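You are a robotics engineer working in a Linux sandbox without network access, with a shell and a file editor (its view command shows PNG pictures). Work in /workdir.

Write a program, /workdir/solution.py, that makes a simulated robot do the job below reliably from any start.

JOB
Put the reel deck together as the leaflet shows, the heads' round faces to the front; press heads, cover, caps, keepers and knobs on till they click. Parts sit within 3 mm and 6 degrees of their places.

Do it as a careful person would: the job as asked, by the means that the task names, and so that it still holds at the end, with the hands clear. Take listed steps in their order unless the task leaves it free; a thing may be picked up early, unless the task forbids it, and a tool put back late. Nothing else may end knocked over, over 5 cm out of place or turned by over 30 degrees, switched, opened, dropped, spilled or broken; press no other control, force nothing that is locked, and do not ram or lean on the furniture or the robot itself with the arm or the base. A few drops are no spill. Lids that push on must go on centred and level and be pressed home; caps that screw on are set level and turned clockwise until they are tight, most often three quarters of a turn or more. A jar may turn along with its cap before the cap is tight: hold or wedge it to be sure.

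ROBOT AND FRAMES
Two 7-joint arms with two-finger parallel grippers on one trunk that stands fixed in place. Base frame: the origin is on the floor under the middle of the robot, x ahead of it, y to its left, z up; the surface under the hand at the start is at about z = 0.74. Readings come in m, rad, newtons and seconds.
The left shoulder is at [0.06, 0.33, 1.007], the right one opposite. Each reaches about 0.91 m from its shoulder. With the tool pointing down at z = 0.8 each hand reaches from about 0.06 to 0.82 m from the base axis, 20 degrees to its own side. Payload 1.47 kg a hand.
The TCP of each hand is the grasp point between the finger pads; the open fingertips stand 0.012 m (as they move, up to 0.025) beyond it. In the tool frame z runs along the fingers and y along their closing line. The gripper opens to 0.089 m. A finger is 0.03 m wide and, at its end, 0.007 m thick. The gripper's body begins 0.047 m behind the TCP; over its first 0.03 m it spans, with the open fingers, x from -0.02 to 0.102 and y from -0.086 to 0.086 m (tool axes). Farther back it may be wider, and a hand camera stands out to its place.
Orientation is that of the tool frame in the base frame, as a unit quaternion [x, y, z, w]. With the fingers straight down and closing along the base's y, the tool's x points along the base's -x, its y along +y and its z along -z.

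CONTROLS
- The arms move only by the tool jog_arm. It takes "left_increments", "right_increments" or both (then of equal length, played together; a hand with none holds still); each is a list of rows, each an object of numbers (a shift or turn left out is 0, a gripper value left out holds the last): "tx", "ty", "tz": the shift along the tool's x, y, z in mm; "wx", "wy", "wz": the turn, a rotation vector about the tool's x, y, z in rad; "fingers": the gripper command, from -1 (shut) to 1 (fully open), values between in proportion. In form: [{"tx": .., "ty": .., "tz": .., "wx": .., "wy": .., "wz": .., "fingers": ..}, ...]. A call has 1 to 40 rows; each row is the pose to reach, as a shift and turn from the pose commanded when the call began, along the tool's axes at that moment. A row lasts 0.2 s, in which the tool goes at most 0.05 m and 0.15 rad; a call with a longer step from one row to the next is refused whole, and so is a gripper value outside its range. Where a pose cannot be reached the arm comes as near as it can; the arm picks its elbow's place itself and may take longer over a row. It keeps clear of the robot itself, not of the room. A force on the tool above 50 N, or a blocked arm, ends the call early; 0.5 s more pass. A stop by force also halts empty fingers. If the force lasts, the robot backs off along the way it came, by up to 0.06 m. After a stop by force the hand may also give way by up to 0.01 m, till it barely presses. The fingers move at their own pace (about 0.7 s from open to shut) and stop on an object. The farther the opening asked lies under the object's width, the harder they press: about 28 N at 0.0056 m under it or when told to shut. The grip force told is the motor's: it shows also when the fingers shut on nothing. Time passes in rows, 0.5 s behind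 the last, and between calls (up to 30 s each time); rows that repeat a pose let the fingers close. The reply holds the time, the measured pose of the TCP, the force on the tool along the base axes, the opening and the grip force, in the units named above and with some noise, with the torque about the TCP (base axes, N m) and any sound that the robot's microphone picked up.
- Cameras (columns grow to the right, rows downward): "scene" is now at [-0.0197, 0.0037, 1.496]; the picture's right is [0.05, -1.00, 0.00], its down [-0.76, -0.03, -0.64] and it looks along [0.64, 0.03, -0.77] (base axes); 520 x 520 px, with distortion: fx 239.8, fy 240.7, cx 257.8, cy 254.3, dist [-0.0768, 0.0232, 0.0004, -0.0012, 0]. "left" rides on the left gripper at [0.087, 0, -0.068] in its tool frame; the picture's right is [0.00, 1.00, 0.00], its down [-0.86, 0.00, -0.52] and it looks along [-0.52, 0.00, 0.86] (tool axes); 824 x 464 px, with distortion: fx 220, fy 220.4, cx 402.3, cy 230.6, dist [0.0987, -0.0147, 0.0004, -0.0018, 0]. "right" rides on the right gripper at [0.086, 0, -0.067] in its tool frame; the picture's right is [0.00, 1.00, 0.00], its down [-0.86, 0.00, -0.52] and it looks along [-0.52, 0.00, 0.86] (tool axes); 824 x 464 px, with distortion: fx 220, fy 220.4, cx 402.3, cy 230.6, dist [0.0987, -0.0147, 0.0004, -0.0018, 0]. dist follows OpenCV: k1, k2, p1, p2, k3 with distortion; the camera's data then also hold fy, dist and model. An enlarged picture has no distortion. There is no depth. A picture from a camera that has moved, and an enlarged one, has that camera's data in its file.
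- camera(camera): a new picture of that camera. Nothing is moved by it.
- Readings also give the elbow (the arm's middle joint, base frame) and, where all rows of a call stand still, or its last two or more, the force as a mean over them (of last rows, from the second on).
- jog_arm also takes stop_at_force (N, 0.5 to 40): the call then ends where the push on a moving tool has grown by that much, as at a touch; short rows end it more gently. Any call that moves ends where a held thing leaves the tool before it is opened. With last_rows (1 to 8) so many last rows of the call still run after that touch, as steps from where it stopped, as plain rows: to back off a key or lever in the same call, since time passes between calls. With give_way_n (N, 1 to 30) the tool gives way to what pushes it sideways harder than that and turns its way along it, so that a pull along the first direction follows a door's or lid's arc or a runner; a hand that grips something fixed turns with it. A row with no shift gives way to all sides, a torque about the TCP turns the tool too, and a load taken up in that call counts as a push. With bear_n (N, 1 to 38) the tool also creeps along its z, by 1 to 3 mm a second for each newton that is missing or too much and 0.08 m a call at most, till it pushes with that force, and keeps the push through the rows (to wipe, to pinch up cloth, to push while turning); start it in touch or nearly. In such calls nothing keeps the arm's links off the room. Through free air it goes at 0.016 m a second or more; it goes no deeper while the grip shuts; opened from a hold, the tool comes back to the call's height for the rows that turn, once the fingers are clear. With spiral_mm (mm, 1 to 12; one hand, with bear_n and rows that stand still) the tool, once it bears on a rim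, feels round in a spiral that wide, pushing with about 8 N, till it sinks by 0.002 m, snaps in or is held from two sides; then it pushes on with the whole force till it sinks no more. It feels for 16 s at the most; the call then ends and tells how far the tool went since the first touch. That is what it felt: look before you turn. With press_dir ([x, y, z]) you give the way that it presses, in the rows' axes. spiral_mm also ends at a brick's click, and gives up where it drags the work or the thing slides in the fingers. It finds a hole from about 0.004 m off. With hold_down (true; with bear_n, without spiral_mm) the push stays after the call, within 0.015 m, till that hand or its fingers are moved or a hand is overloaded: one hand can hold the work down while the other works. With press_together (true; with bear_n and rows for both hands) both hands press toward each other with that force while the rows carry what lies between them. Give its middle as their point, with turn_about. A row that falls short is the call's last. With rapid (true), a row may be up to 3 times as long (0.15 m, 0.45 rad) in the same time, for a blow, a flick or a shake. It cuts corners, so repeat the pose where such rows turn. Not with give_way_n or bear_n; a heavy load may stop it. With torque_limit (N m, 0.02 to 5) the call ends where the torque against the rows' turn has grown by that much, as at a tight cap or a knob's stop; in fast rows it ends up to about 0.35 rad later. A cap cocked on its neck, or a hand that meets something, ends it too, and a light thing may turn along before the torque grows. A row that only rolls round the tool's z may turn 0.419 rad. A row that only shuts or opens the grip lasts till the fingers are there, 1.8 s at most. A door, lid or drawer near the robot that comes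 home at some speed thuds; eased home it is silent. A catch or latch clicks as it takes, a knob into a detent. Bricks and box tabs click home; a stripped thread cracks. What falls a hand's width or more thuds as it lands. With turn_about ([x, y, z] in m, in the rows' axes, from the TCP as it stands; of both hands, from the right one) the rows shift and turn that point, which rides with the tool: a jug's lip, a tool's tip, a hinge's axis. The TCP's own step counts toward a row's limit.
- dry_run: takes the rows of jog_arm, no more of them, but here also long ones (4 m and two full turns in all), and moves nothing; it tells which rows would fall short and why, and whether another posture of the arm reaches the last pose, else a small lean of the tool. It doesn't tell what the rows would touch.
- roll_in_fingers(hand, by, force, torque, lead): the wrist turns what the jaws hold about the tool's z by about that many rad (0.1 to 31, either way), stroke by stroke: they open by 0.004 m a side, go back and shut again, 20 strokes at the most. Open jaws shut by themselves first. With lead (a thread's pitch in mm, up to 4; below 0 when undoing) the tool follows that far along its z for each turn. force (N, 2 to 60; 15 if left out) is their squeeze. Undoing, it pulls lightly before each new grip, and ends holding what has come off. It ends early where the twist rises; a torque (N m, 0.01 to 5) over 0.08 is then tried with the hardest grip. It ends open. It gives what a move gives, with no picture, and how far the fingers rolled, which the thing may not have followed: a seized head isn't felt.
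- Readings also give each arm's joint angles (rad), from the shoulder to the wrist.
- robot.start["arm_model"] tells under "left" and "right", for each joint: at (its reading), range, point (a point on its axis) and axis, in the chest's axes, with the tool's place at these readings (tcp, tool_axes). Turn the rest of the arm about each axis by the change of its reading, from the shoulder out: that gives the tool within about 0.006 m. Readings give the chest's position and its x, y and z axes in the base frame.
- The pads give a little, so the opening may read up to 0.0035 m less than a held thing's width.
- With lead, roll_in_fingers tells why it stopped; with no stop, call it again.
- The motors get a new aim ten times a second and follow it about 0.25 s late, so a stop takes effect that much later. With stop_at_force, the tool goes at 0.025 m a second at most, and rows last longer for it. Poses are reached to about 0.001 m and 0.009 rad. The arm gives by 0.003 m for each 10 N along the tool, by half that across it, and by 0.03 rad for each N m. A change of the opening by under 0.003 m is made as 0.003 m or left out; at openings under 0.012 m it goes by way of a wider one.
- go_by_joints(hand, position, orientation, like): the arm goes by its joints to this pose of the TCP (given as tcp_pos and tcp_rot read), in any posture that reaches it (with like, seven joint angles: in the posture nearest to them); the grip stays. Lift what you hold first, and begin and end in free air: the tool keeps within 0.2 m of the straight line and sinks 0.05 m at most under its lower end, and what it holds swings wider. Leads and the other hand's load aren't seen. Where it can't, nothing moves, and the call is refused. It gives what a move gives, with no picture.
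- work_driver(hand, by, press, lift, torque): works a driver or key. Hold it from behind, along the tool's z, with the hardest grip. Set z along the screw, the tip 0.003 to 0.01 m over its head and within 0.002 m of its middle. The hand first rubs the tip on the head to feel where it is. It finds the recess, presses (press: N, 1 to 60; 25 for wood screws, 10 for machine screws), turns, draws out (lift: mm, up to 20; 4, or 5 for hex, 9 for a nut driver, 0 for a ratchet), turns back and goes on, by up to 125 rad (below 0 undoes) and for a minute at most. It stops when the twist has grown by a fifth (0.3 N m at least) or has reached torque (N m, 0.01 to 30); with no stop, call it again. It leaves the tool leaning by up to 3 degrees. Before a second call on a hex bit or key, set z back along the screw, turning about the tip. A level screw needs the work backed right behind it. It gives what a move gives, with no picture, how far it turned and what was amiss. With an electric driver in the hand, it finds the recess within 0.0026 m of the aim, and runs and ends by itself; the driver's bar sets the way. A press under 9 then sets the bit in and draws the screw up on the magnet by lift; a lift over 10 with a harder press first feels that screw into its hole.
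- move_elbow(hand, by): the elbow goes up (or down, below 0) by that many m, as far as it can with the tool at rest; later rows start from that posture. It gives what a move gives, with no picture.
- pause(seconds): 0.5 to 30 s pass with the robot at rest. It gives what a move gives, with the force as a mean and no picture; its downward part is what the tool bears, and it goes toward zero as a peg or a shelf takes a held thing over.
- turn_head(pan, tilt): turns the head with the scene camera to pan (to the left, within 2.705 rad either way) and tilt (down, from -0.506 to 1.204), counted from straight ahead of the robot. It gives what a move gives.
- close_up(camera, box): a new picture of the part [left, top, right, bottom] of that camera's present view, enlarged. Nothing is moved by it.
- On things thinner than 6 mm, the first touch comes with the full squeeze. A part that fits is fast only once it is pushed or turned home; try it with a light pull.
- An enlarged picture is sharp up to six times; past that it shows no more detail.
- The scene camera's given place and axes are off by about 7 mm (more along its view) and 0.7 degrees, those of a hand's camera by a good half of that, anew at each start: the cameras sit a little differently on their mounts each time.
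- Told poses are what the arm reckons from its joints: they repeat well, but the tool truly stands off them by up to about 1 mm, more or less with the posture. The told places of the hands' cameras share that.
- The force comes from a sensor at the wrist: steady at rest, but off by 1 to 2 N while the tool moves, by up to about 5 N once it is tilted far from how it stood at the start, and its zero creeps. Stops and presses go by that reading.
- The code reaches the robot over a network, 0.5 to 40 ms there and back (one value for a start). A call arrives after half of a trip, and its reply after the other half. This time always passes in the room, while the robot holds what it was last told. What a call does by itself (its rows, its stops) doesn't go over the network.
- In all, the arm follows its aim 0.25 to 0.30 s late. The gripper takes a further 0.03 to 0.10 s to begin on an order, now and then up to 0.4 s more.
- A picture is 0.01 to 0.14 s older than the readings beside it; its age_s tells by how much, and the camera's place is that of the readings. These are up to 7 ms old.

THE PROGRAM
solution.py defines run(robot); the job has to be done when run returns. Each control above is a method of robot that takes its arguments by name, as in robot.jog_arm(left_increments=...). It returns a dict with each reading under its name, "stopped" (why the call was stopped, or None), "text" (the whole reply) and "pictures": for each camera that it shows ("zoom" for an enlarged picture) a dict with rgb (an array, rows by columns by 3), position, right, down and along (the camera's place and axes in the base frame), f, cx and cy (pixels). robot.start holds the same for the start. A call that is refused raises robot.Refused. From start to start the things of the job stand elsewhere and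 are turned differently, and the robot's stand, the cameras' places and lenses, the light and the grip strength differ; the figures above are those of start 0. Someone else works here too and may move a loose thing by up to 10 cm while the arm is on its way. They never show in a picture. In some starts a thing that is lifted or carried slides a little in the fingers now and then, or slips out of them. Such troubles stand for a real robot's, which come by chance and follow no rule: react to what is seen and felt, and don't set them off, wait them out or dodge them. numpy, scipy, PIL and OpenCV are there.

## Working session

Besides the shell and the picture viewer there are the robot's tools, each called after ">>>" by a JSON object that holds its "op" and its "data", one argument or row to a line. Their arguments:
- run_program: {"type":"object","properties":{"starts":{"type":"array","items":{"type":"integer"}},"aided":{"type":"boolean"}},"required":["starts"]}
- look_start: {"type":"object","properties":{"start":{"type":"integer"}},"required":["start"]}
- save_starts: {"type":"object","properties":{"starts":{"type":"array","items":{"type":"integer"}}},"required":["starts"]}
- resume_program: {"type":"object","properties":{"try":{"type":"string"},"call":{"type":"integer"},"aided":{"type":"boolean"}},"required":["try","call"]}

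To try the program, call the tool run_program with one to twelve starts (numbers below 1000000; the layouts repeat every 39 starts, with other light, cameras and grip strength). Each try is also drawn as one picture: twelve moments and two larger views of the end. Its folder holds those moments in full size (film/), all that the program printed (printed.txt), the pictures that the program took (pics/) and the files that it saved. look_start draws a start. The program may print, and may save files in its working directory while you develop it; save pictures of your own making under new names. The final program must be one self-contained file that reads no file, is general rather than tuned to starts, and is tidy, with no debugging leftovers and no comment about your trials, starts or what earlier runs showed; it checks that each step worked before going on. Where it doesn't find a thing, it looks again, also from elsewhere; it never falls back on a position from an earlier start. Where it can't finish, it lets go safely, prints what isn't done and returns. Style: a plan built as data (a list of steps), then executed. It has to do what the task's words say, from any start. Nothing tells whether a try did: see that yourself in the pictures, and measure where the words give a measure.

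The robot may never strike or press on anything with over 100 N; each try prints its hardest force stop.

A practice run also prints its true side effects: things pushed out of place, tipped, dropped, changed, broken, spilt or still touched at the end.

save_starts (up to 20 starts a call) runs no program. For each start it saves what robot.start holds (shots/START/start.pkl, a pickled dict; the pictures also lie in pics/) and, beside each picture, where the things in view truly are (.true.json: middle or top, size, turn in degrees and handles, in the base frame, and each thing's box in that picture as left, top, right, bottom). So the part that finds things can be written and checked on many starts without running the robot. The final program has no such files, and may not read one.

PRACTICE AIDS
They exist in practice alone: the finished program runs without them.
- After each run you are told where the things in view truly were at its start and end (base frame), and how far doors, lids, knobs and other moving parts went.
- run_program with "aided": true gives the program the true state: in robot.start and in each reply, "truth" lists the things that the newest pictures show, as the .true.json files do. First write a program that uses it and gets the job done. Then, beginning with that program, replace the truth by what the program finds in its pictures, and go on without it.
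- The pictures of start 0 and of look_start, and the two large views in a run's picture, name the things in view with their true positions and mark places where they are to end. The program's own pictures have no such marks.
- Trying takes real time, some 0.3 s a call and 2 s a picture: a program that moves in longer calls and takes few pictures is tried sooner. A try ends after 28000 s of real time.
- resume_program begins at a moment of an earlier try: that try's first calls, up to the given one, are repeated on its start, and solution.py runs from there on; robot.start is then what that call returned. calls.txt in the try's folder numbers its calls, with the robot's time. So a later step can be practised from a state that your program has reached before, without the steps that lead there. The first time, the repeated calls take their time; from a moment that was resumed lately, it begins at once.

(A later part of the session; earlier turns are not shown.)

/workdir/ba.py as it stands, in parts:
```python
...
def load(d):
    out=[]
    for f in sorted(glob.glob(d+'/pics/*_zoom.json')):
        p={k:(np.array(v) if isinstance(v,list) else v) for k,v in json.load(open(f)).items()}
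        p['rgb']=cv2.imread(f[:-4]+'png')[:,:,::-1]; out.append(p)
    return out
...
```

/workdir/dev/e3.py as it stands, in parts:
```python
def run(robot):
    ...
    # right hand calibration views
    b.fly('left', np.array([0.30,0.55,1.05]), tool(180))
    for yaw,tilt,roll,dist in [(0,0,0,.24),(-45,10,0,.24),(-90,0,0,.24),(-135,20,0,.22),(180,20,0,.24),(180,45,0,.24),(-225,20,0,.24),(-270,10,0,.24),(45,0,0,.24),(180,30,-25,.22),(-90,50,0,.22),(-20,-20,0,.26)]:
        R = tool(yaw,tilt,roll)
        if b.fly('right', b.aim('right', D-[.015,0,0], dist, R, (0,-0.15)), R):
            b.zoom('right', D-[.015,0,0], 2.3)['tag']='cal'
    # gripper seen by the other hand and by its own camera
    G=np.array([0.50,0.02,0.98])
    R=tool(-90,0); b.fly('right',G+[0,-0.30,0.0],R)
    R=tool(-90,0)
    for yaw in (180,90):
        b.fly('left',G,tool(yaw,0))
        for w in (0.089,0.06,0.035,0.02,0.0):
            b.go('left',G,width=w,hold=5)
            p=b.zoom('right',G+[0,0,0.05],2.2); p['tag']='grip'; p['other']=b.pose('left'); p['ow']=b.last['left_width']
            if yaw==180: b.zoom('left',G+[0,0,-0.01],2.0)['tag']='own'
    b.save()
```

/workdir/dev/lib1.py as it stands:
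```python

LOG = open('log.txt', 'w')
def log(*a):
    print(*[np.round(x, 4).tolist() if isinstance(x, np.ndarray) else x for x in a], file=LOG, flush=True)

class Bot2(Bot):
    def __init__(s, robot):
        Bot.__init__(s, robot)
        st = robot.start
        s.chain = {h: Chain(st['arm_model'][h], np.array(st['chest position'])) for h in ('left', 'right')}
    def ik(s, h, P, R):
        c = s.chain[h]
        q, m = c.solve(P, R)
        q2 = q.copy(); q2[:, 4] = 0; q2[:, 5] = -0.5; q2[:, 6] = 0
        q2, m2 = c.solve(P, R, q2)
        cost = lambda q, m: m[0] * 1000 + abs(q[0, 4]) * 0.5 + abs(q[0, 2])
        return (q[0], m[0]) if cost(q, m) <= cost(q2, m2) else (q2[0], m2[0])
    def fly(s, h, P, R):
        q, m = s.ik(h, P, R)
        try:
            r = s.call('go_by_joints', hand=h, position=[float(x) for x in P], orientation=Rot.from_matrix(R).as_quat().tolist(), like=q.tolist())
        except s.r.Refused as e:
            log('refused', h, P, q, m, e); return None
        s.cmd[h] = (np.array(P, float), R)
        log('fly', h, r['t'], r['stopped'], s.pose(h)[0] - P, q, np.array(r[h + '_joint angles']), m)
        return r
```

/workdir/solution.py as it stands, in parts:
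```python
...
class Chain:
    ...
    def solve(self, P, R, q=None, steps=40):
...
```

View /workdir/v/a.png

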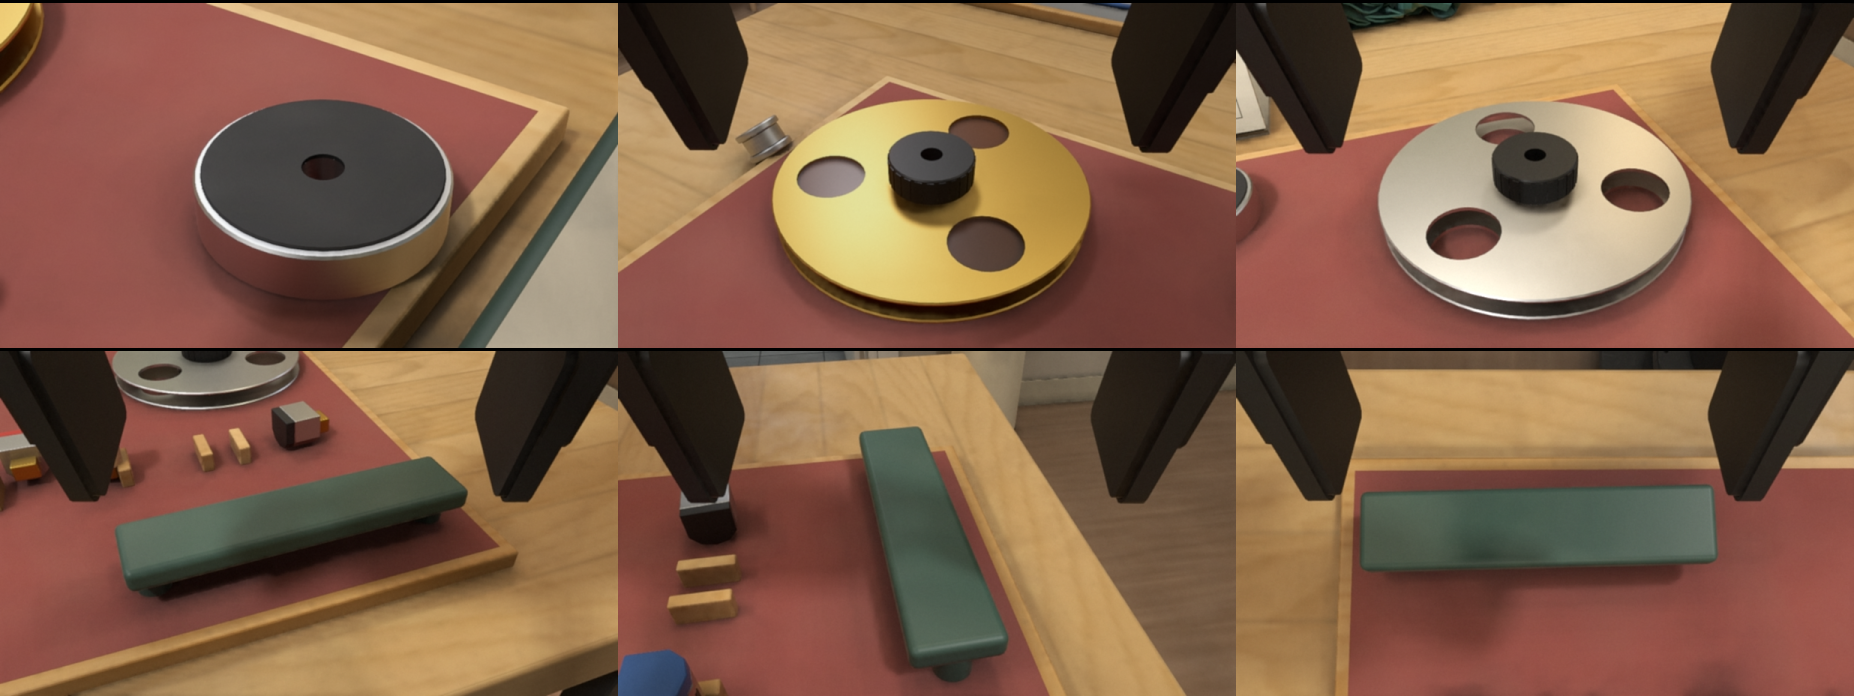

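```bash
cd /workdir; sed -i "s|R=tool(-90,0); b.fly('right',G+\[0,-0.30,0.0\],R)|b.fly('right',G+[0,-0.24,-0.04],tool(-90,90))|; s|G+\[0,0,0.05\],2.2|G+[0,0,0.07],2.0|" dev/e3.py; cat dev/lib0.py dev/kin.py dev/lib1.py dev/e3.py > solution.py; grep -n "0.24,-0.04" solution.py
```

```text
174:    b.fly('right',G+[0,-0.24,-0.04],tool(-90,90))
```

>>> {"op": "run_program", "data": {
  "starts": [0],
  "aided": true
}}

```text
start 0: the program ran to its end; ended at 106 s after 100 calls; force stops 0; side effects: none; picture: runs/008_start0/film.png
truly, at the start (base frame, m): reel deck middle [0.591, 0.015, 0.792], turned -90.0 degrees; reel platter middle [0.656, 0.218, 0.755], turned -180.0 degrees; full reel middle [0.645, 0.369, 0.76], turned -92.0 degrees; guide roller middle [0.487, 0.416, 0.756], turned -67.0 degrees; reel platter middle [0.686, -0.222, 0.755], turned -90.0 degrees; empty reel middle [0.652, -0.357, 0.76], turned -90.0 degrees; guide roller middle [0.639, 0.458, 0.752], turned 14.0 degrees; pinch roller middle [0.478, 0.231, 0.756], turned -172.0 degrees; reel keeper middle [0.591, 0.27, 0.758], turned -86.0 degrees; black knob middle [0.514, 0.295, 0.758], turned 144.0 degrees; reel keeper middle [0.57, -0.187, 0.758], turned 86.0 degrees; black knob middle [0.436, 0.452, 0.758], turned -9.0 degrees; roller cap middle [0.499, 0.332, 0.755], turned -12.0 degrees; roller cap middle [0.526, 0.383, 0.755], turned -85.0 degrees; roller cap middle [0.524, 0.449, 0.755], turned -3.0 degrees; erase head middle [0.534, -0.384, 0.758], turned -173.0 degrees
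truly, at the end (base frame, m): reel deck middle [0.591, 0.015, 0.792], turned -90.0 degrees; reel platter middle [0.656, 0.218, 0.755], turned -180.0 degrees; full reel middle [0.645, 0.369, 0.76], turned -92.0 degrees; guide roller middle [0.487, 0.416, 0.756], turned -67.0 degrees; reel platter middle [0.686, -0.222, 0.755], turned -90.0 degrees; empty reel middle [0.652, -0.357, 0.76], turned -90.0 degrees; guide roller middle [0.639, 0.458, 0.752], turned 14.0 degrees; pinch roller middle [0.478, 0.231, 0.756], turned -172.0 degrees; reel keeper middle [0.591, 0.27, 0.758], turned -86.0 degrees; black knob middle [0.514, 0.295, 0.758], turned 144.0 degrees; reel keeper middle [0.57, -0.187, 0.758], turned 86.0 degrees; black knob middle [0.436, 0.452, 0.758], turned -9.0 degrees; roller cap middle [0.499, 0.332, 0.755], turned -12.0 degrees; roller cap middle [0.526, 0.383, 0.755], turned -85.0 degrees; roller cap middle [0.524, 0.449, 0.755], turned -3.0 degrees; erase head middle [0.534, -0.384, 0.758], turned -173.0 degrees
```

```bash
cd /workdir; d=$(ls -d runs/* | tail -1); echo $d; grep  refused $d/log.txt | cut -c1-300; cat > t3.py <<'EOF'
import sys; sys.path.insert(0,'dev')
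from l import *
L=pickle.load(open(sys.argv[1]+'/log.pkl','rb'))
def g(t,i,s=.75): 
    im=[p for p in L if p['tag']==t][i]['rgb']; out=np.zeros((464,824,3),np.uint8); out[:im.shape[0],:im.shape[1]]=im[:464]; return cv2.resize(out[::-1,::-1],None,fx=s,fy=s,interpolation=cv2.INTER_AREA)
cv2.imwrite('v/a.png',np.vstack([np.hstack([g('sp',0),g('guide',0),g('sock',0)]),np.hstack([g('post',0),g('knob',0),g('pinch',0)])])[:,:,::-1])
cv2.imwrite('v/b.png',np.vstack([np.hstack([g('grip',0),g('grip',3),g('own',3)]),np.hstack([g('grip',5),g('grip',7),g('grip',9)])])[:,:,::-1])
print([p['ow'] for p in L if p['tag']=='grip'])
EOF
python3 t3.py $d
```

```text
runs/008_start0
[0.0887, 0.0599, 0.0347, 0.02, 0.0, 0.0887, 0.0599, 0.0347, 0.02, 0.0]
```

View /workdir/v/a.png

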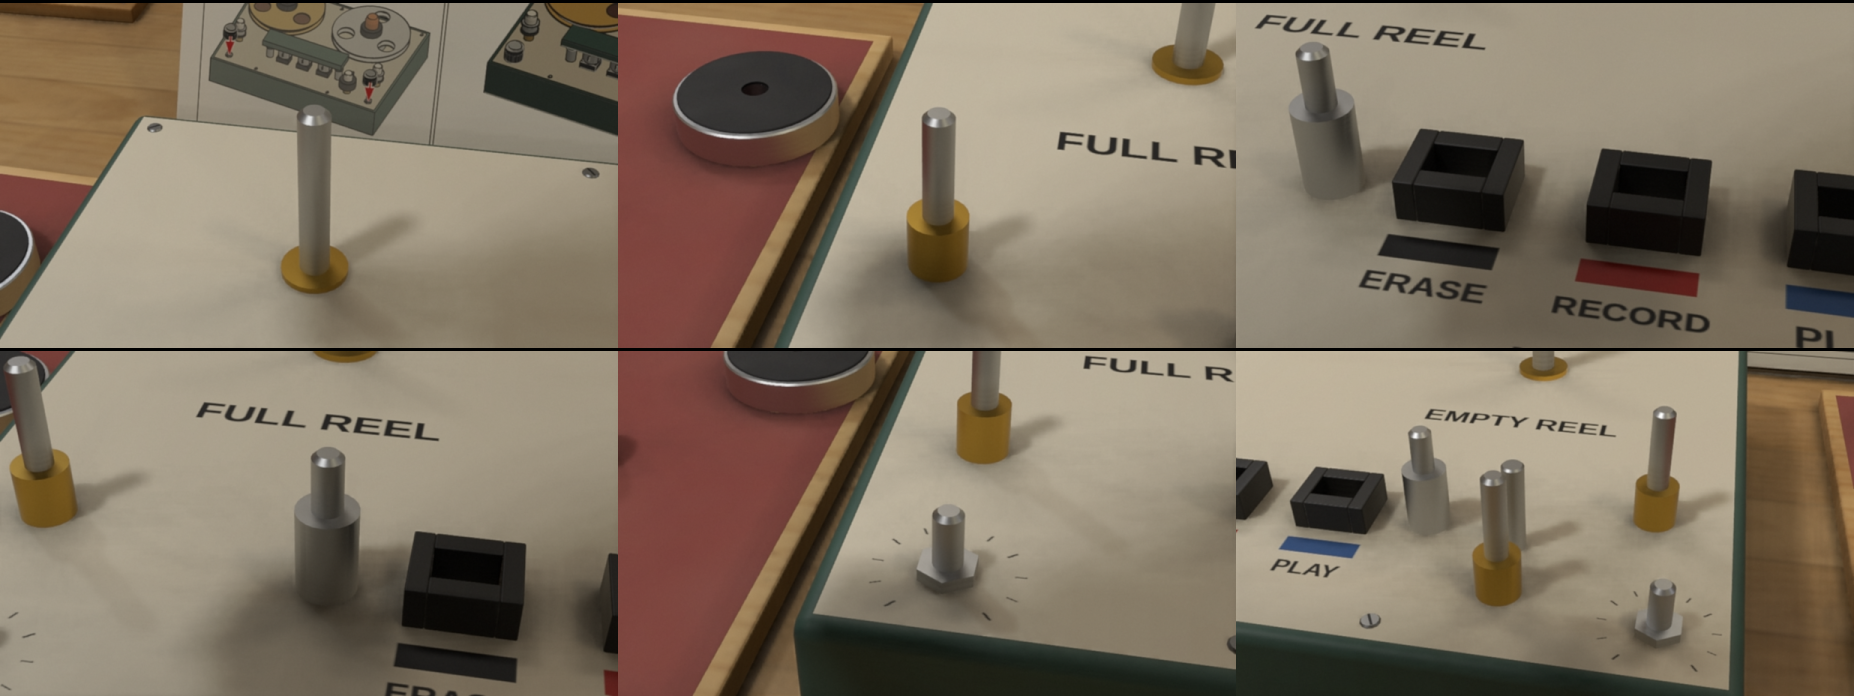

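View /workdir/v/b.png

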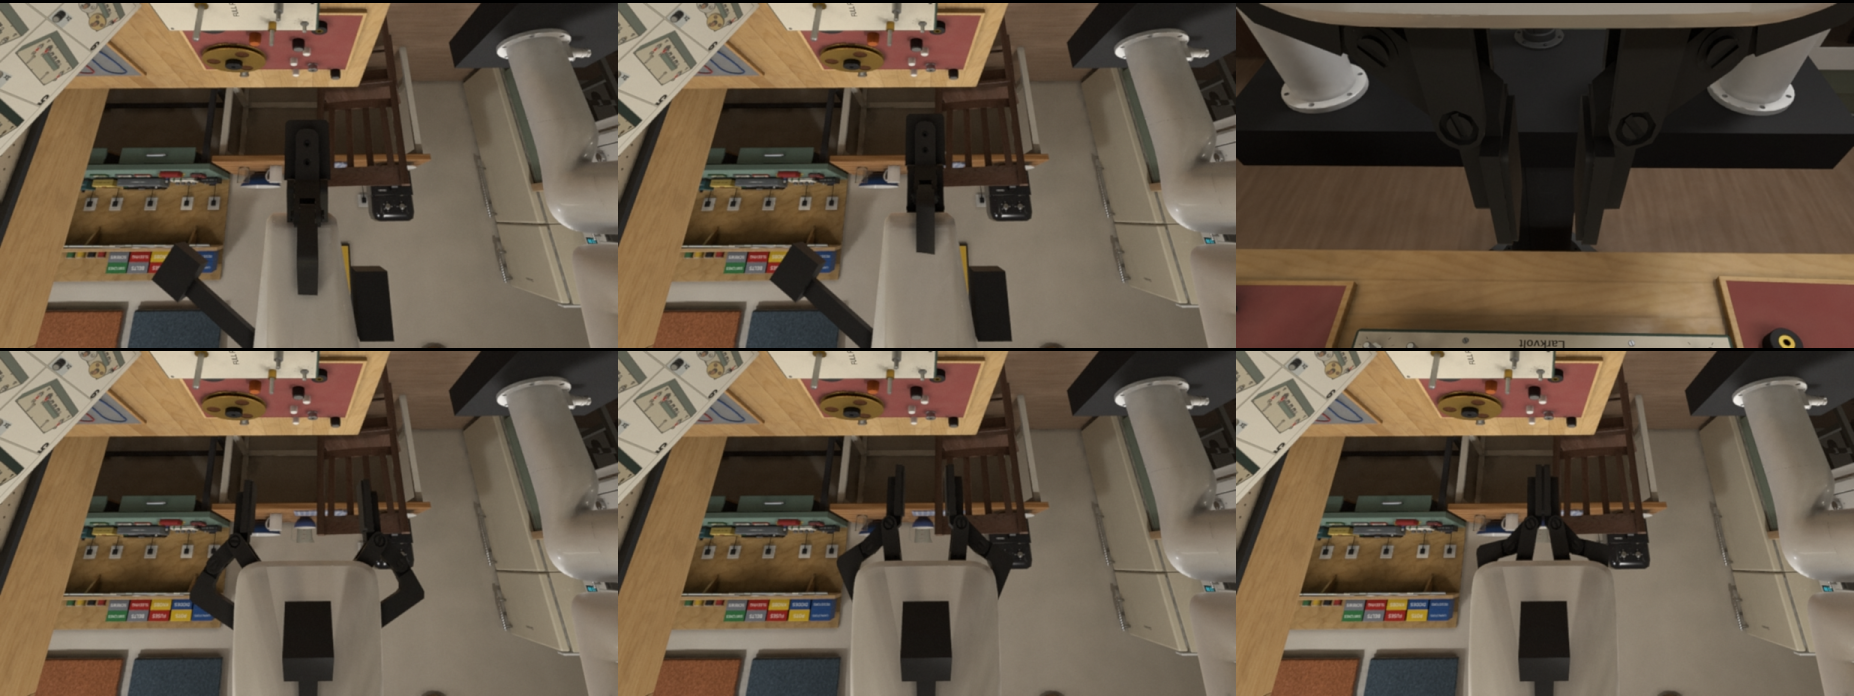

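```bash
cd /workdir
mkdir -p src; cat > src/00_head.py <<'EOF'
"""Puts the reel deck together. Lengths are in mm, angles in degrees, poses are 4 x 4 matrices."""
from collections import namedtuple

import cv2
import numpy as np
from scipy.spatial.transform import Rotation

UP = np.array([0., 0., 1.])


# ---------------------------------------------------------------- poses

def unit(v):
    return v / np.maximum(np.linalg.norm(v, axis=-1, keepdims=True), 1e-12)


def shift(x=0., y=0., z=0.):
    T = np.eye(4)
    T[:3, 3] = x, y, z
    return T


def turn(x=0., y=0., z=0.):
    """The turn by a rotation vector."""
    T = np.eye(4)
    T[:3, :3] = cv2.Rodrigues(np.radians([x, y, z]))[0]
    return T


def placed(T, point):
    """The pose with the axes of T at another point."""
    T = T.copy()
    T[:3, 3] = point
    return T


def moved(T, x):
    """T after a shift x[:3] and a turn x[3:] about its origin, both along the outer axes."""
    return placed(turn(*x[3:6]) @ T, T[:3, 3] + x[:3])


def inv(T):
    return np.linalg.inv(T)


def apply(T, points):
    return np.asarray(points) @ T[:3, :3].T + T[:3, 3]


def turn_of(T):
    return np.degrees(Rotation.from_matrix(T[:3, :3]).as_rotvec())


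def angle(a, b):
    return np.degrees(np.arccos(np.clip(unit(a) @ unit(b), -1, 1)))


def swing(a, b):
    """The shortest turn that takes direction a to direction b."""
    return turn(*unit(np.cross(a, b) + 1e-9 * np.cross(a, [0.6, 0.8, 0.1])) * angle(a, b))


def heading(v):
    return np.degrees(np.arctan2(v[1], v[0]))


def tool(yaw, tilt=0., roll=0.):
    """Fingers down, the camera on the side that yaw points to; tilt raises the camera."""
    return turn(z=yaw) @ turn(x=180) @ turn(y=tilt) @ turn(x=roll)
EOF
cat > src/10_shapes.py <<'EOF'


# ---------------------------------------------------------------- shapes

class Shape:
    """Sample points on the edges and faces of a thing, and the convex pieces that it is made of."""
    SIDES = 18

    def __init__(self, *solids):
        edges, faces, pieces = ([item for solid in solids for item in solid[k]] for k in range(3))
        self.point, self.tangent, self.left, self.right, self.smooth = map(np.array, zip(*edges))
        self.spot, self.normal, self.paint = map(np.array, zip(*faces))
        self.planes = np.array([p + p[:1] * (self.SIDES + 2 - len(p)) for p in pieces])
        self.skin = np.r_[self.point, self.spot]

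    def hides(self, points, eye, margin=-0.15):
        """Which points the shape hides from an eye."""
        n, d = self.planes[..., :3], self.planes[..., 3] + margin
        gap = (d[..., None] - n @ points.T).astype(np.float32)
        rate = gap - (d - n @ eye)[..., None].astype(np.float32)
        t = gap / np.where(np.abs(rate) < 1e-6, 1e-6, rate)
        enter = np.where(rate <= -1e-6, t, 0).max(1)
        leave = np.where(rate > -1e-6, t, 1).min(1)
        return (np.maximum(enter, 0) < np.minimum(leave, 1)).any(0)

    def seen_edges(self, eye):
        ray = unit(eye - self.point)
        a, b = (ray * self.left).sum(1), (ray * self.right).sum(1)
        index = np.flatnonzero(np.where(self.smooth, (a > 0) != (b > 0), np.maximum(a, b) > 0.03))
        return index[~self.hides(self.point[index], eye)]

    def seen_faces(self, eye):
        index = np.flatnonzero((unit(eye - self.spot) * self.normal).sum(1) > 0.25)
        return index[~self.hides(self.spot[index], eye)]


def spread(length, step):
    n = max(1, int(np.ceil(length / step)))
    return (np.arange(n) + 0.5) / n


def turned(profile, paints, at=(0, 0)):
    """A round solid. The profile (radius, z) runs from the bottom's middle round the outside to the top's."""
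    edges, faces, pieces = [], [], []
    origin, profile = np.array([*at, 0.]), np.array(profile, float)
    paints = (paints.split() * len(profile))[:len(profile) - 1]

    def around(n, phase=0.):
        return [np.array([np.cos(a), np.sin(a), 0]) for a in (np.arange(n) + phase) * 2 * np.pi / n]

    normals = unit(np.diff(profile, axis=0)[:, ::-1] * [1, -1])
    for i, (a, b, (out, up)) in enumerate(zip(profile, profile[1:], normals)):
        length = np.linalg.norm(b - a)
        if i and a[0] > 0:
            smooth = normals[i - 1] @ normals[i] > 0.85 and paints[i - 1] == paints[i]
            edges += [(origin + a[0] * e + a[1] * UP, np.cross(UP, e), normals[i - 1, 0] * e + normals[i - 1, 1] * UP,
                       out * e + up * UP, smooth) for e in around(int(np.clip(3 * a[0], 12, 72)))]
        if length > 1.6:
            for t in spread(length, max(3.5, a[0] / 5, b[0] / 5)):
                r, z = a + t * (b - a)
                faces += [(origin + r * e + z * UP, out * e + up * UP, paints[i])
                          for e in around(int(np.clip(1.6 * r, 6, 30)), t)]
        if b[1] > a[1]:
            pieces.append([[*(out * e + up * UP), (out * e + up * UP) @ origin + out * a[0] + up * a[1]]
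                           for e in around(Shape.SIDES)] + [[0, 0, 1, b[1] + 0.1], [0, 0, -1, 0.1 - a[1]]])
        if b[1] > a[1] + 1.6:
            for t in spread(length, 2.5):
                r, z = a + t * (b - a)
                edges += [(origin + r * e + z * UP, out * UP - up * e, out * f + up * UP, out * g + up * UP, True)
                          for e, f, g in zip(around(36), around(36, -0.5), around(36, 0.5))]
    return edges, faces, pieces


def prism(corners, low, high, paint, step=2.5):
    """A solid on a convex outline that runs anticlockwise; without height, a mark on a top."""
    edges, faces = [], []
    corners = np.c_[corners, np.zeros(len(corners))]
    sides = np.roll(corners, -1, 0) - corners
    outs = unit(np.cross(sides, UP))
    for i, (a, side, out) in enumerate(zip(corners, sides, outs)):
        length = np.linalg.norm(side)
        for t in spread(length, step):
            edges.append((a + t * side + high * UP, side / length, UP, out if high > low else UP, False))
            if high > low:
                edges.append((a + t * side + low * UP, side / length, -UP, out, False))
        if high > low:
            edges += [(a + (low + t * (high - low)) * UP, UP, outs[i - 1], out, outs[i - 1] @ out > 0.6)
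                      for t in spread(high - low, step)]
            faces += [(a + s * side + (low + t * (high - low)) * UP, out, paint)
                      for s in spread(length, 1.5 * step) for t in spread(high - low, 1.5 * step)]
    first, size, reach = corners.min(0), np.ptp(corners, axis=0), (outs * corners).sum(1)
    grid = [first + size * [s, t, 0] for s in spread(size[0], 1.5 * step) for t in spread(size[1], 1.5 * step)]
    for z, out in [(high, UP), (low, -UP)][:1 + (high > low)]:
        faces += [(p + z * UP, out, paint) for p in grid if (outs @ p < reach - 0.5).all()]
    planes = np.c_[outs, reach].tolist() + [[0, 0, 1, high + 0.1], [0, 0, -1, 0.1 - low]]
    return edges, faces, [planes] * (high > low)


def oblong(length, width, at=(0, 0)):
    return np.array([(-1, -1), (1, -1), (1, 1), (-1, 1)]) * [length / 2, width / 2] + at
EOF
cat > src/20_fit.py <<'EOF'


# ---------------------------------------------------------------- pictures and fitting

class Picture:
    """A picture without distortion and the pose of its camera."""

    def __init__(self, rgb, f, centre, pose):
        self.rgb, self.f, self.centre, self.pose = rgb, f, np.array(centre), pose
        self.tone = cv2.GaussianBlur(np.log(rgb.astype(np.float32) + 16), (0, 0), 0.9)
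        self.hidden_by = []

    def pixels(self, local):
        return local[..., :2] / np.maximum(local[..., 2:], 1) * self.f + self.centre

    def project(self, points):
        return self.pixels(apply(inv(self.pose), points))

    def on_level(self, pixels, z):
        ray = np.c_[(np.reshape(pixels, (-1, 2)) - self.centre) / self.f, np.ones(np.size(pixels) // 2)] @ self.pose[:3, :3].T
        return self.pose[:3, 3] + ray * ((z - self.pose[2, 3]) / ray[:, 2:])

    def shows(self, points, border=3):
        """Which points of the room lie in the picture and behind nothing that is known."""
        uv = self.project(points)
        seen = ((uv > border) & (uv < np.array(self.rgb.shape[1::-1]) - border)).all(1)
        for shape, pose in self.hidden_by:
            back = inv(pose)
            seen &= ~shape.hides(apply(back, points), apply(back, self.pose[:3, 3]), 0.6)
        return seen

    def outline(self, shape, pose):
        """The edge samples in view: their numbers, pixels and normals."""
        index = shape.seen_edges(apply(inv(pose), self.pose[:3, 3]))
        index = index[self.shows(apply(pose, shape.point[index]))]
        uv = self.project(apply(pose, shape.point[index]))
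        along = self.project(apply(pose, shape.point[index] + 0.1 * shape.tangent[index])) - uv
        return index, uv, unit(along)[:, ::-1] * [1, -1]

    def nearest_edges(self, uv, normal, reach):
        """How far along its normal each sample finds a clear edge, and how clear that is (0 to 1)."""
        steps = np.arange(-np.ceil(reach) - 2, np.ceil(reach) + 3)
        line = uv[:, None] + steps[:, None] * normal[:, None]
        side = normal[:, None, ::-1] * [1, -1]
        rows = [cv2.remap(self.tone, (line + k * side).astype(np.float32), None, cv2.INTER_LINEAR,
                          borderMode=cv2.BORDER_REPLICATE) for k in (-1.5, 0, 1.5)]
        profile = sum(rows) / 3
        slope = np.linalg.norm(profile[:, 2:] - profile[:, :-2], axis=2) / 2
        skew = np.linalg.norm(rows[2] - rows[0], axis=2)[:, 2:-2] / 3
        a, b, c = slope[:, :-2], slope[:, 1:-1], slope[:, 2:]
        offset = steps[2:-2] + (a - c) / np.minimum(2 * (a - 2 * b + c), -1e-6)
        clear = np.where((b >= a) & (b > c), np.maximum(b - 1.5 * skew - 0.012, 0), 0)
        clear /= clear + 0.04
        best = np.arange(len(uv)), (clear * np.exp(-(offset / reach) ** 2)).argmax(1)
        return np.clip(offset[best], -reach - 1, reach + 1), clear[best]


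def fit(scene, sigma, reaches):
    """The parameters that lay the shapes' edges on the pictures' edges, and the share of edges found.

    scene(x) lists (picture, camera pose, shape, pose); sigma is the expected size of each parameter."""
    sigma = np.array(sigma, float)
    x, support = np.zeros(len(sigma)), 0.
    for reach in reaches:
        matches, weight = [], []
        for picture, camera, shape, pose in scene(x):
            picture.pose = camera
            index, uv, normal = picture.outline(shape, pose)
            scale = picture.f / np.linalg.norm(pose[:3, 3] - camera[:3, 3])
            offset, clear = picture.nearest_edges(uv, normal, max(1.5, reach * scale)) if len(uv) else ([], [])
            matches.append((index, uv + np.reshape(offset, (-1, 1)) * normal, normal / scale))
            weight.append(clear)
        weight = np.concatenate(weight)
        if len(weight) < 12:
            return x, 0.

        def misses(x):
            return np.concatenate([
                ((picture.pixels(apply(inv(camera) @ pose, shape.point[index])) - goal) * normal).sum(1)
                for (picture, camera, shape, pose), (index, goal, normal) in zip(scene(x), matches)])

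        miss = misses(x)
        J = np.array([(misses(x + 0.01 * e) - miss) / 0.01 for e in np.eye(len(x))]).T
        step = np.zeros(len(x))
        for width in (0.7 * reach, 0.4 * reach, 0.3 * reach, 0.3 * reach):
            w = weight / (1 + ((miss + J @ step) / width) ** 2) ** 2 / (3 * width) ** 2
            step = -np.linalg.solve(J.T @ (w[:, None] * J) + np.diag(sigma ** -2), J.T @ (w * miss) + x / sigma ** 2)
        x = x + step
        support = np.mean(weight * np.exp(-((miss + J @ step) / reach) ** 2))
    for picture, camera, _, _ in scene(x):
        picture.pose = camera
    return x, support


def fit_pose(pictures, shape, pose, reaches=(1.5, 1, 0.6, 0.4, 0.4), sigma=(8, 8, 8, 20, 20, 20)):
    x, support = fit(lambda x: [(p, p.pose, shape, moved(pose, x)) for p in pictures], sigma, reaches)
    return moved(pose, x), support
EOF
cat > off.py <<'EOF'
import glob,pickle,json,sys
exec(''.join(open(f).read() for f in sorted(glob.glob('/workdir/src/[0-9]*.py'))))
np.set_printoptions(precision=2,suppress=True,linewidth=170)
def told(p):
    T=np.eye(4); T[:3,:3]=Rotation.from_matrix(np.c_[p['right'],p['down'],p['along']]).as_matrix(); T[:3,3]=np.array(p['position'])*1000; return T
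def corr(x): return shift(*x[:3])@turn(*x[3:6])
def pic(p,x=np.zeros(6)):
    q=Picture(np.ascontiguousarray(p['rgb']),p['f'],(p['cx'],p['cy']),told(p)@corr(x)); q.told=told(p); q.raw=p; return q
def loadj(d):
    out=[]
    for f in sorted(glob.glob(d+'/pics/*_zoom.json')):
        p=json.load(open(f)); p['rgb']=cv2.imread(f[:-4]+'png')[:,:,::-1]; out.append(p)
    return out
def draw(p,items,s=1,gain=1.3,col=(0,255,0),crop=None):
    im=cv2.resize(np.clip(p.rgb*gain,0,255).astype(np.uint8),None,fx=s,fy=s,interpolation=cv2.INTER_CUBIC if s>=1 else cv2.INTER_AREA)
    for sh,T in items:
        i,uv,n=p.outline(sh,T)
        for u in (uv+.5)*s-.5: cv2.circle(im,tuple(np.round(u*8).astype(int)),7,col,-1,cv2.LINE_AA,3)
    if crop is not None:
        c,w,h=crop; u=(p.project(c)*s); im=cv2.getRectSubPix(im,(w,h),(float(round(u[0]))+.5*(w%2==0),float(round(u[1]))+.5*(h%2==0)))
    return im[::-1,::-1]
def sheet(ims,cols,name='v/a.png'):
    h=max(i.shape[0] for i in ims); w=max(i.shape[1] for i in ims); M=np.zeros((h*((len(ims)+cols-1)//cols),w*cols,3),np.uint8)
    for k,i in enumerate(ims): M[k//cols*h:k//cols*h+i.shape[0],k%cols*w:k%cols*w+i.shape[1]]=i
    cv2.imwrite(name,M[:,:,::-1])
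EOF
cat > m1.py <<'EOF'
from off import *
import functools
D0=dict(pl=213,pw=293,barx=-73.5,barl=5.8,barw=21,pitch=36,sx=-58,sl=19.6,sw=22.6,sh=9,hl=9.6,hw=12.6,
 spx=44,spy=75.5,spr=3.5,sph=51,spc=1.3,war=9,wah=2,gx=-44,gy=124.4,gr=3,gh=34,gbr=6,gbh=12,px=-82.5,py=-88.4,cx=-63.5,cy=-88.4,cr=3,ch=28,
 oy=64,obr=6,obh=20,orr=3,oh=31,kx=-89.5,ky=127.5,kr=3,kh=15,c=1.1)
def pin(r,h,c,br,bh,paint,at):
    return turned([(0,0),(br,0),(br,bh),(r,bh),(r,h-c),(r-c,h),(0,h)],f'{paint} {paint} {paint} metal metal metal',at)
def deck(d):
    g=type('o',(),d)
    S=[prism(oblong(g.pl,g.pw),0,0,'plate',8)]
    for k in (1,0,-1):
        S+=[prism(oblong(g.barl,g.barw,(g.barx,k*g.pitch)),0,0,'x'),prism(oblong(g.sl,g.sw,(g.sx,k*g.pitch)),0,g.sh,'black'),prism(oblong(g.hl,g.hw,(g.sx,k*g.pitch)),g.sh+.01,g.sh+.01,'black')]
    for k in (1,-1):
        S+=[pin(g.spr,g.sph,g.spc,g.war,g.wah,'brass',(g.spx,k*g.spy)),pin(g.gr,g.gh,g.c,g.gbr,g.gbh,'brass',(g.gx,k*g.gy)),pin(g.orr,g.oh,g.c,g.obr,g.obh,'metal',(g.sx,k*g.oy)),
            turned([(0,3),(g.kr,3),(g.kr,g.kh-g.c),(g.kr-g.c,g.kh),(0,g.kh)],'metal',(g.kx,k*g.ky))]
    S+=[pin(g.gr,g.gh,g.c,g.gbr,g.gbh,'brass',(g.px,g.py)),turned([(0,0),(g.cr,0),(g.cr,g.ch-.6),(g.cr-.6,g.ch),(0,g.ch)],'metal',(g.cx,g.cy))]
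    return Shape(*S)
if __name__=='__main__':
    XL=np.array([-.6,3.8,-3.2,*np.degrees([.0028,.0094,-.0067])])
    T0=shift(591,15,794.5)@turn(z=-0.45); S=deck(D0)
    A=[pic(p,XL) for p in loadj('runs/006_start0')]
    B=[pic(p,XL) for p in pickle.load(open('runs/008_start0/log.pkl','rb')) if p['hand']=='left' and p['tag']!='own']
    x,s=fit(lambda x:[(p,p.told@corr(XL+x[:6]),S,moved(T0,np.r_[x[6:9],0,0,x[9]])) for p in A],[3]*3+[1]*3+[3,3,3,1],[2,1.5,1,1,.7]); print(x,s)
    XL=XL+x[:6]; T0=moved(T0,np.r_[x[6:9],0,0,x[9]]); print(XL,T0[:3,3],heading(T0[:,0]))
    for p in B: p.pose=p.told@corr(XL)
    sheet([draw(p,[(S,T0)],.75) for p in B[:6]],3)
    pickle.dump((XL,T0),open('cal1.pkl','wb'))
EOF
time python3 m1.py
```

```text
[ 0.18  0.04 -0.68 -0.03 -0.09  0.17 -0.46 -0.04  0.42 -0.16] 0.3312791745940417
[-0.42  3.84 -3.88  0.13  0.45 -0.21] [590.54  14.96 794.92] -0.6096160594687349
real	0m1.228s
user	0m1.160s
sys	0m0.242s
```

View /workdir/v/a.png

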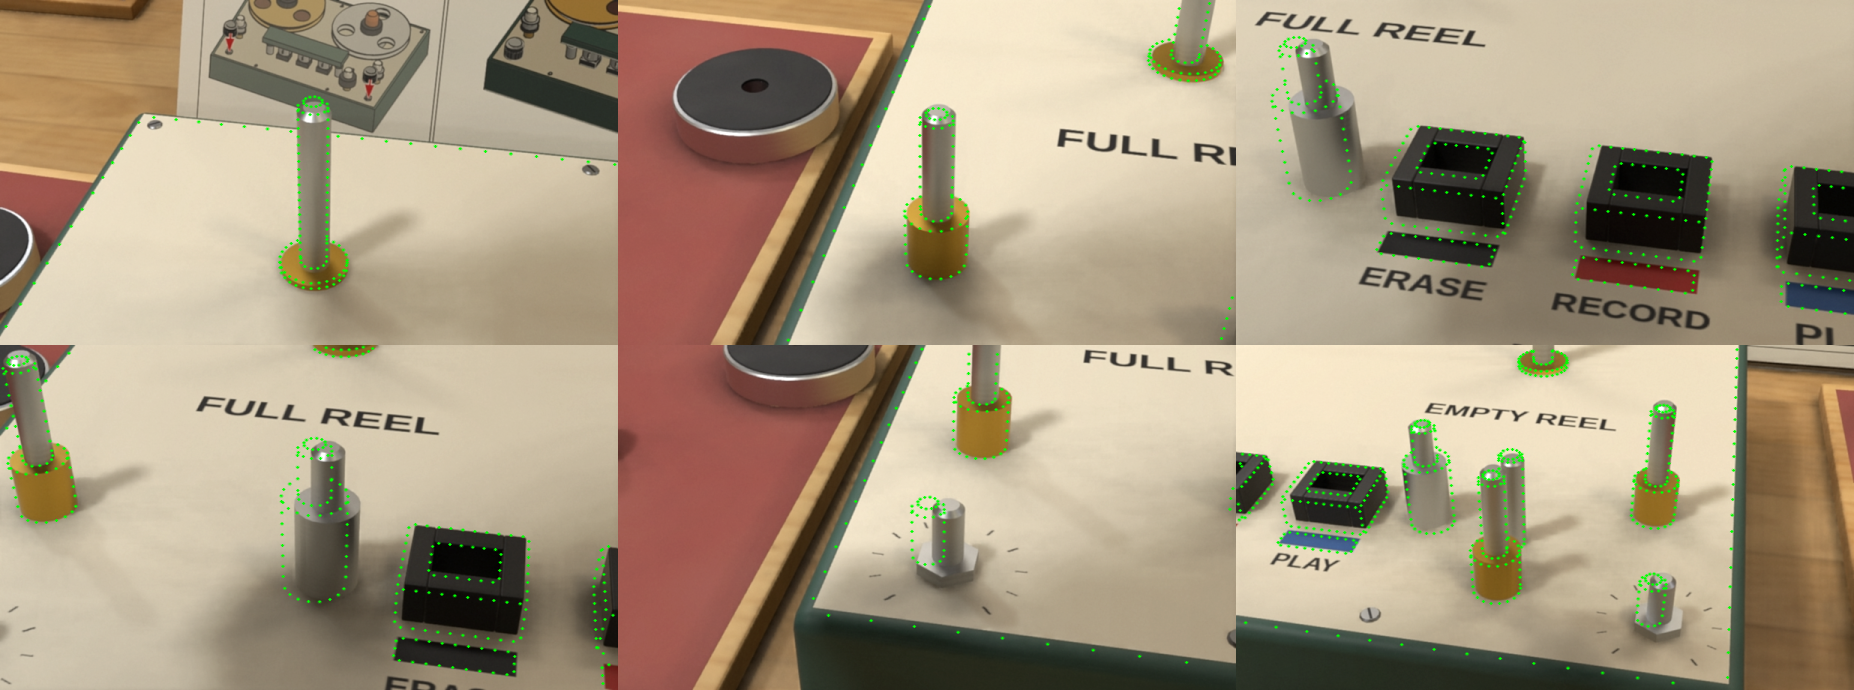

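```bash
cd /workdir; cat >> off.py <<'EOF'
def dimfit(build,d,free,groups,reaches,gsig,vsig=(.3,.3,.3,.12,.12,.12),dsig=3.):
    """groups: list of [pose, pictures]; refines dims, group poses and per-view camera offsets"""
    d=dict(d); views=[(gi,p) for gi,(T,ps) in enumerate(groups) for p in ps]
    base=[p.pose.copy() for _,p in views]; T0=[g[0] for g in groups]
    nd,ng,nv=len(free),len(groups),len(views); d0=np.array([d[k] for k in free],float)+1e-3
    x=np.zeros(nd+6*ng+6*nv); sig=np.r_[[dsig]*nd,np.tile(gsig,ng),np.tile(vsig,nv)]
    for reach in reaches:
        for k,v in zip(free,d0+x[:nd]): d[k]=v
        S=build(d); dP=[]
        for k in free:
            for e in (1e-4,-1e-4):
                S2=build(dict(d,**{k:d[k]+e}))
                if len(S2.point)==len(S.point): break
            dP.append((S2.point-S.point)/e)
        Js,Ms,Ws=[],[],[]
        for vi,(gi,p) in enumerate(views):
            a,b=nd+6*gi,nd+6*ng+6*vi
            T=moved(T0[gi],x[a:a+6]); p.pose=moved(base[vi],x[b:b+6]); groups[gi][0]=T
            i,uv,n=p.outline(S,T)
            if len(i)<5: continue
            sc=p.f/np.linalg.norm(apply(T,S.point[i]).mean(0)-p.pose[:3,3])
            off,cl=p.nearest_edges(uv,n,max(1.5,reach*sc)); goal=uv+off[:,None]*n
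            f=lambda P,T,C:((p.pixels(apply(inv(C)@T,P))-goal)*n).sum(1)/sc
            m=f(S.point[i],T,p.pose); J=np.zeros((len(i),len(x)),np.float32)
            for k in range(nd): J[:,k]=(f(S.point[i]+.01*dP[k][i],T,p.pose)-m)/.01
            for k,e in enumerate(np.eye(6)*.01):
                J[:,a+k]=(f(S.point[i],moved(T,e),p.pose)-m)/.01; J[:,b+k]=(f(S.point[i],T,moved(p.pose,e))-m)/.01
            Js.append(J);Ms.append(m);Ws.append(cl)
        J,m,cl=np.concatenate(Js).astype(float),np.concatenate(Ms),np.concatenate(Ws); st=np.zeros(len(x))
        for wd in (.7*reach,.4*reach,.3*reach):
            w=cl/(1+((m+J@st)/wd)**2)**2/(3*wd)**2
            st=-np.linalg.solve(J.T@(w[:,None]*J)+np.diag(sig**-2.),J.T@(w*m)+x/sig**2)
        x=x+st
    print('support',np.mean(cl*np.exp(-((m+J@st)/reach)**2)).round(3),{k:round(float(d[k]),2) for k in free})
    return d,x[nd+6*ng:].reshape(-1,6)
EOF
cat > m2.py <<'EOF'
from m1 import *
XL,T0=pickle.load(open('cal1.pkl','rb'))
A=[pic(p,XL) for p in loadj('runs/006_start0')]
B=[pic(p,XL) for p in pickle.load(open('runs/008_start0/log.pkl','rb')) if p['hand']=='left' and p['tag']!='own']
d=dict(D0,oy=62,ky=125,kx=-89,sl=18,sw=21,obh=18,oh=30,sph=50,barw=20.8)
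G=[[T0,A+B]]
d,v=dimfit(deck,d,list(d),G,[1.5,1.5,1,1,.7,.7,.5,.5,.4,.4,.3,.3],(1,1,1,.1,.1,.5))
print(G[0][0][:3,3],turn_of(G[0][0]),v.std(0),v.mean(0))
S=deck(d); sheet([draw(p,[(S,G[0][0])],.75) for p in B[6:12]],3)
pickle.dump((d,G[0][0],[(p.told,p.pose,p.raw.get('joints')) for p in A+B]),open('cal2.pkl','wb'))
EOF
time python3 m2.py
```

```text
Traceback (most recent call last):
  File "/workdir/m2.py", line 7, in <module>
    d,v=dimfit(deck,d,list(d),G,[1.5,1.5,1,1,.7,.7,.5,.5,.4,.4,.3,.3],(1,1,1,.1,.1,.5))
        ~~~~~~^^^^^^^^^^^^^^^^^^^^^^^^^^^^^^^^^^^^^^^^^^^^^^^^^^^^^^^^^^^^^^^^^^^^^^^^^
  File "/workdir/off.py", line 34, in dimfit
    S=build(d); dP=[]
  File "/workdir/m1.py", line 12, in deck
    S+=[prism(oblong(g.barl,g.barw,(g.barx,k*g.pitch)),0,0,'x'),prism(oblong(g.sl,g.sw,(g.sx,k*g.pitch)),0,g.sh,'black'),prism(oblong(g.hl,g.hw,(g.sx,k*g.pitch)),g.sh+.01,g.sh+.01,'black')]
                                                                ~~~~~^^^^^^^^^^^^^^^^^^^^^^^^^^^^^^^^^^^^^^^^^^^^^^^^^^^
  File "<string>", line 165, in prism
TypeError: can't multiply sequence by non-int of type 'numpy.bool'

real	0m0.658s
user	0m0.672s
sys	0m0.189s
```

View /workdir/v/a.png

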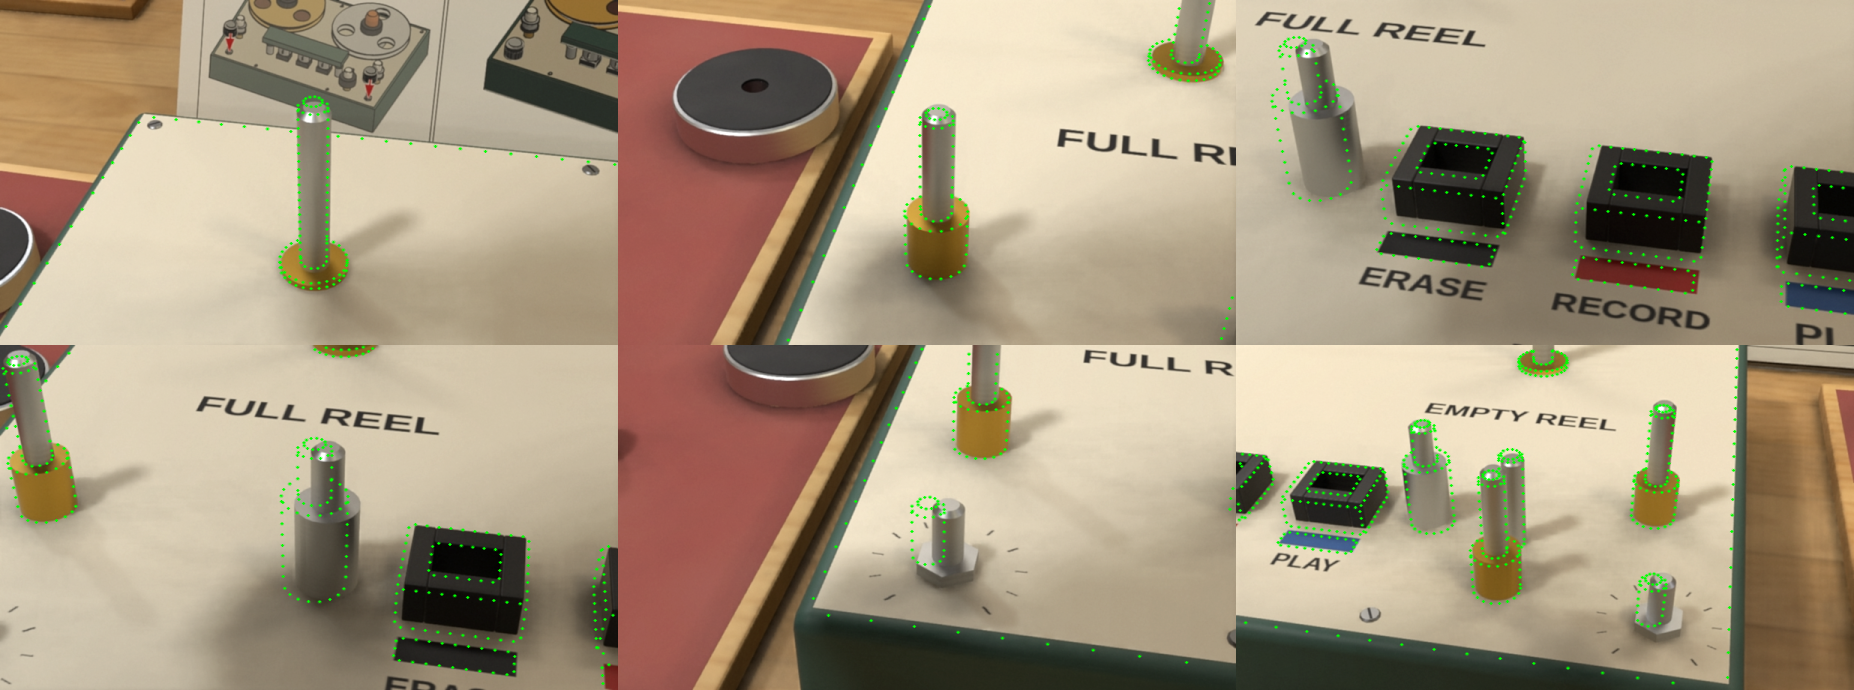

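```bash
cd /workdir; sed -i 's/return edges, faces, \[planes\] \* (high > low)/return edges, faces, [planes] if high > low else []/; s/\[:1 + (high > low)\]/[:2 if high > low else 1]/' src/10_shapes.py; time python3 m2.py
```

```text
support 0.552 {'pl': 215.13, 'pw': 292.92, 'barx': -73.48, 'barl': 5.85, 'barw': 20.78, 'pitch': 36.08, 'sx': -56.93, 'sl': 17.73, 'sw': 20.76, 'sh': 8.6, 'hl': 8.79, 'hw': 12.77, 'spx': 43.26, 'spy': 75.11, 'spr': 3.93, 'sph': 49.8, 'spc': 1.45, 'war': 8.86, 'wah': 1.7, 'gx': -43.89, 'gy': 124.25, 'gr': 2.99, 'gh': 34.84, 'gbr': 5.86, 'gbh': 11.78, 'px': -81.95, 'py': -88.16, 'cx': -62.95, 'cy': -88.15, 'cr': 2.97, 'ch': 25.81, 'oy': 62.09, 'obr': 6.01, 'obh': 17.82, 'orr': 2.97, 'oh': 29.82, 'kx': -88.97, 'ky': 124.29, 'kr': 2.99, 'kh': 14.68, 'c': 1.01}
[590.43  14.85 795.1 ] [-0.   -0.12 -0.6 ] [0.11 0.14 0.09 0.04 0.04 0.03] [ 0.    0.   -0.   -0.01  0.01  0.04]
real	0m50.637s
user	0m52.830s
sys	0m0.584s
```

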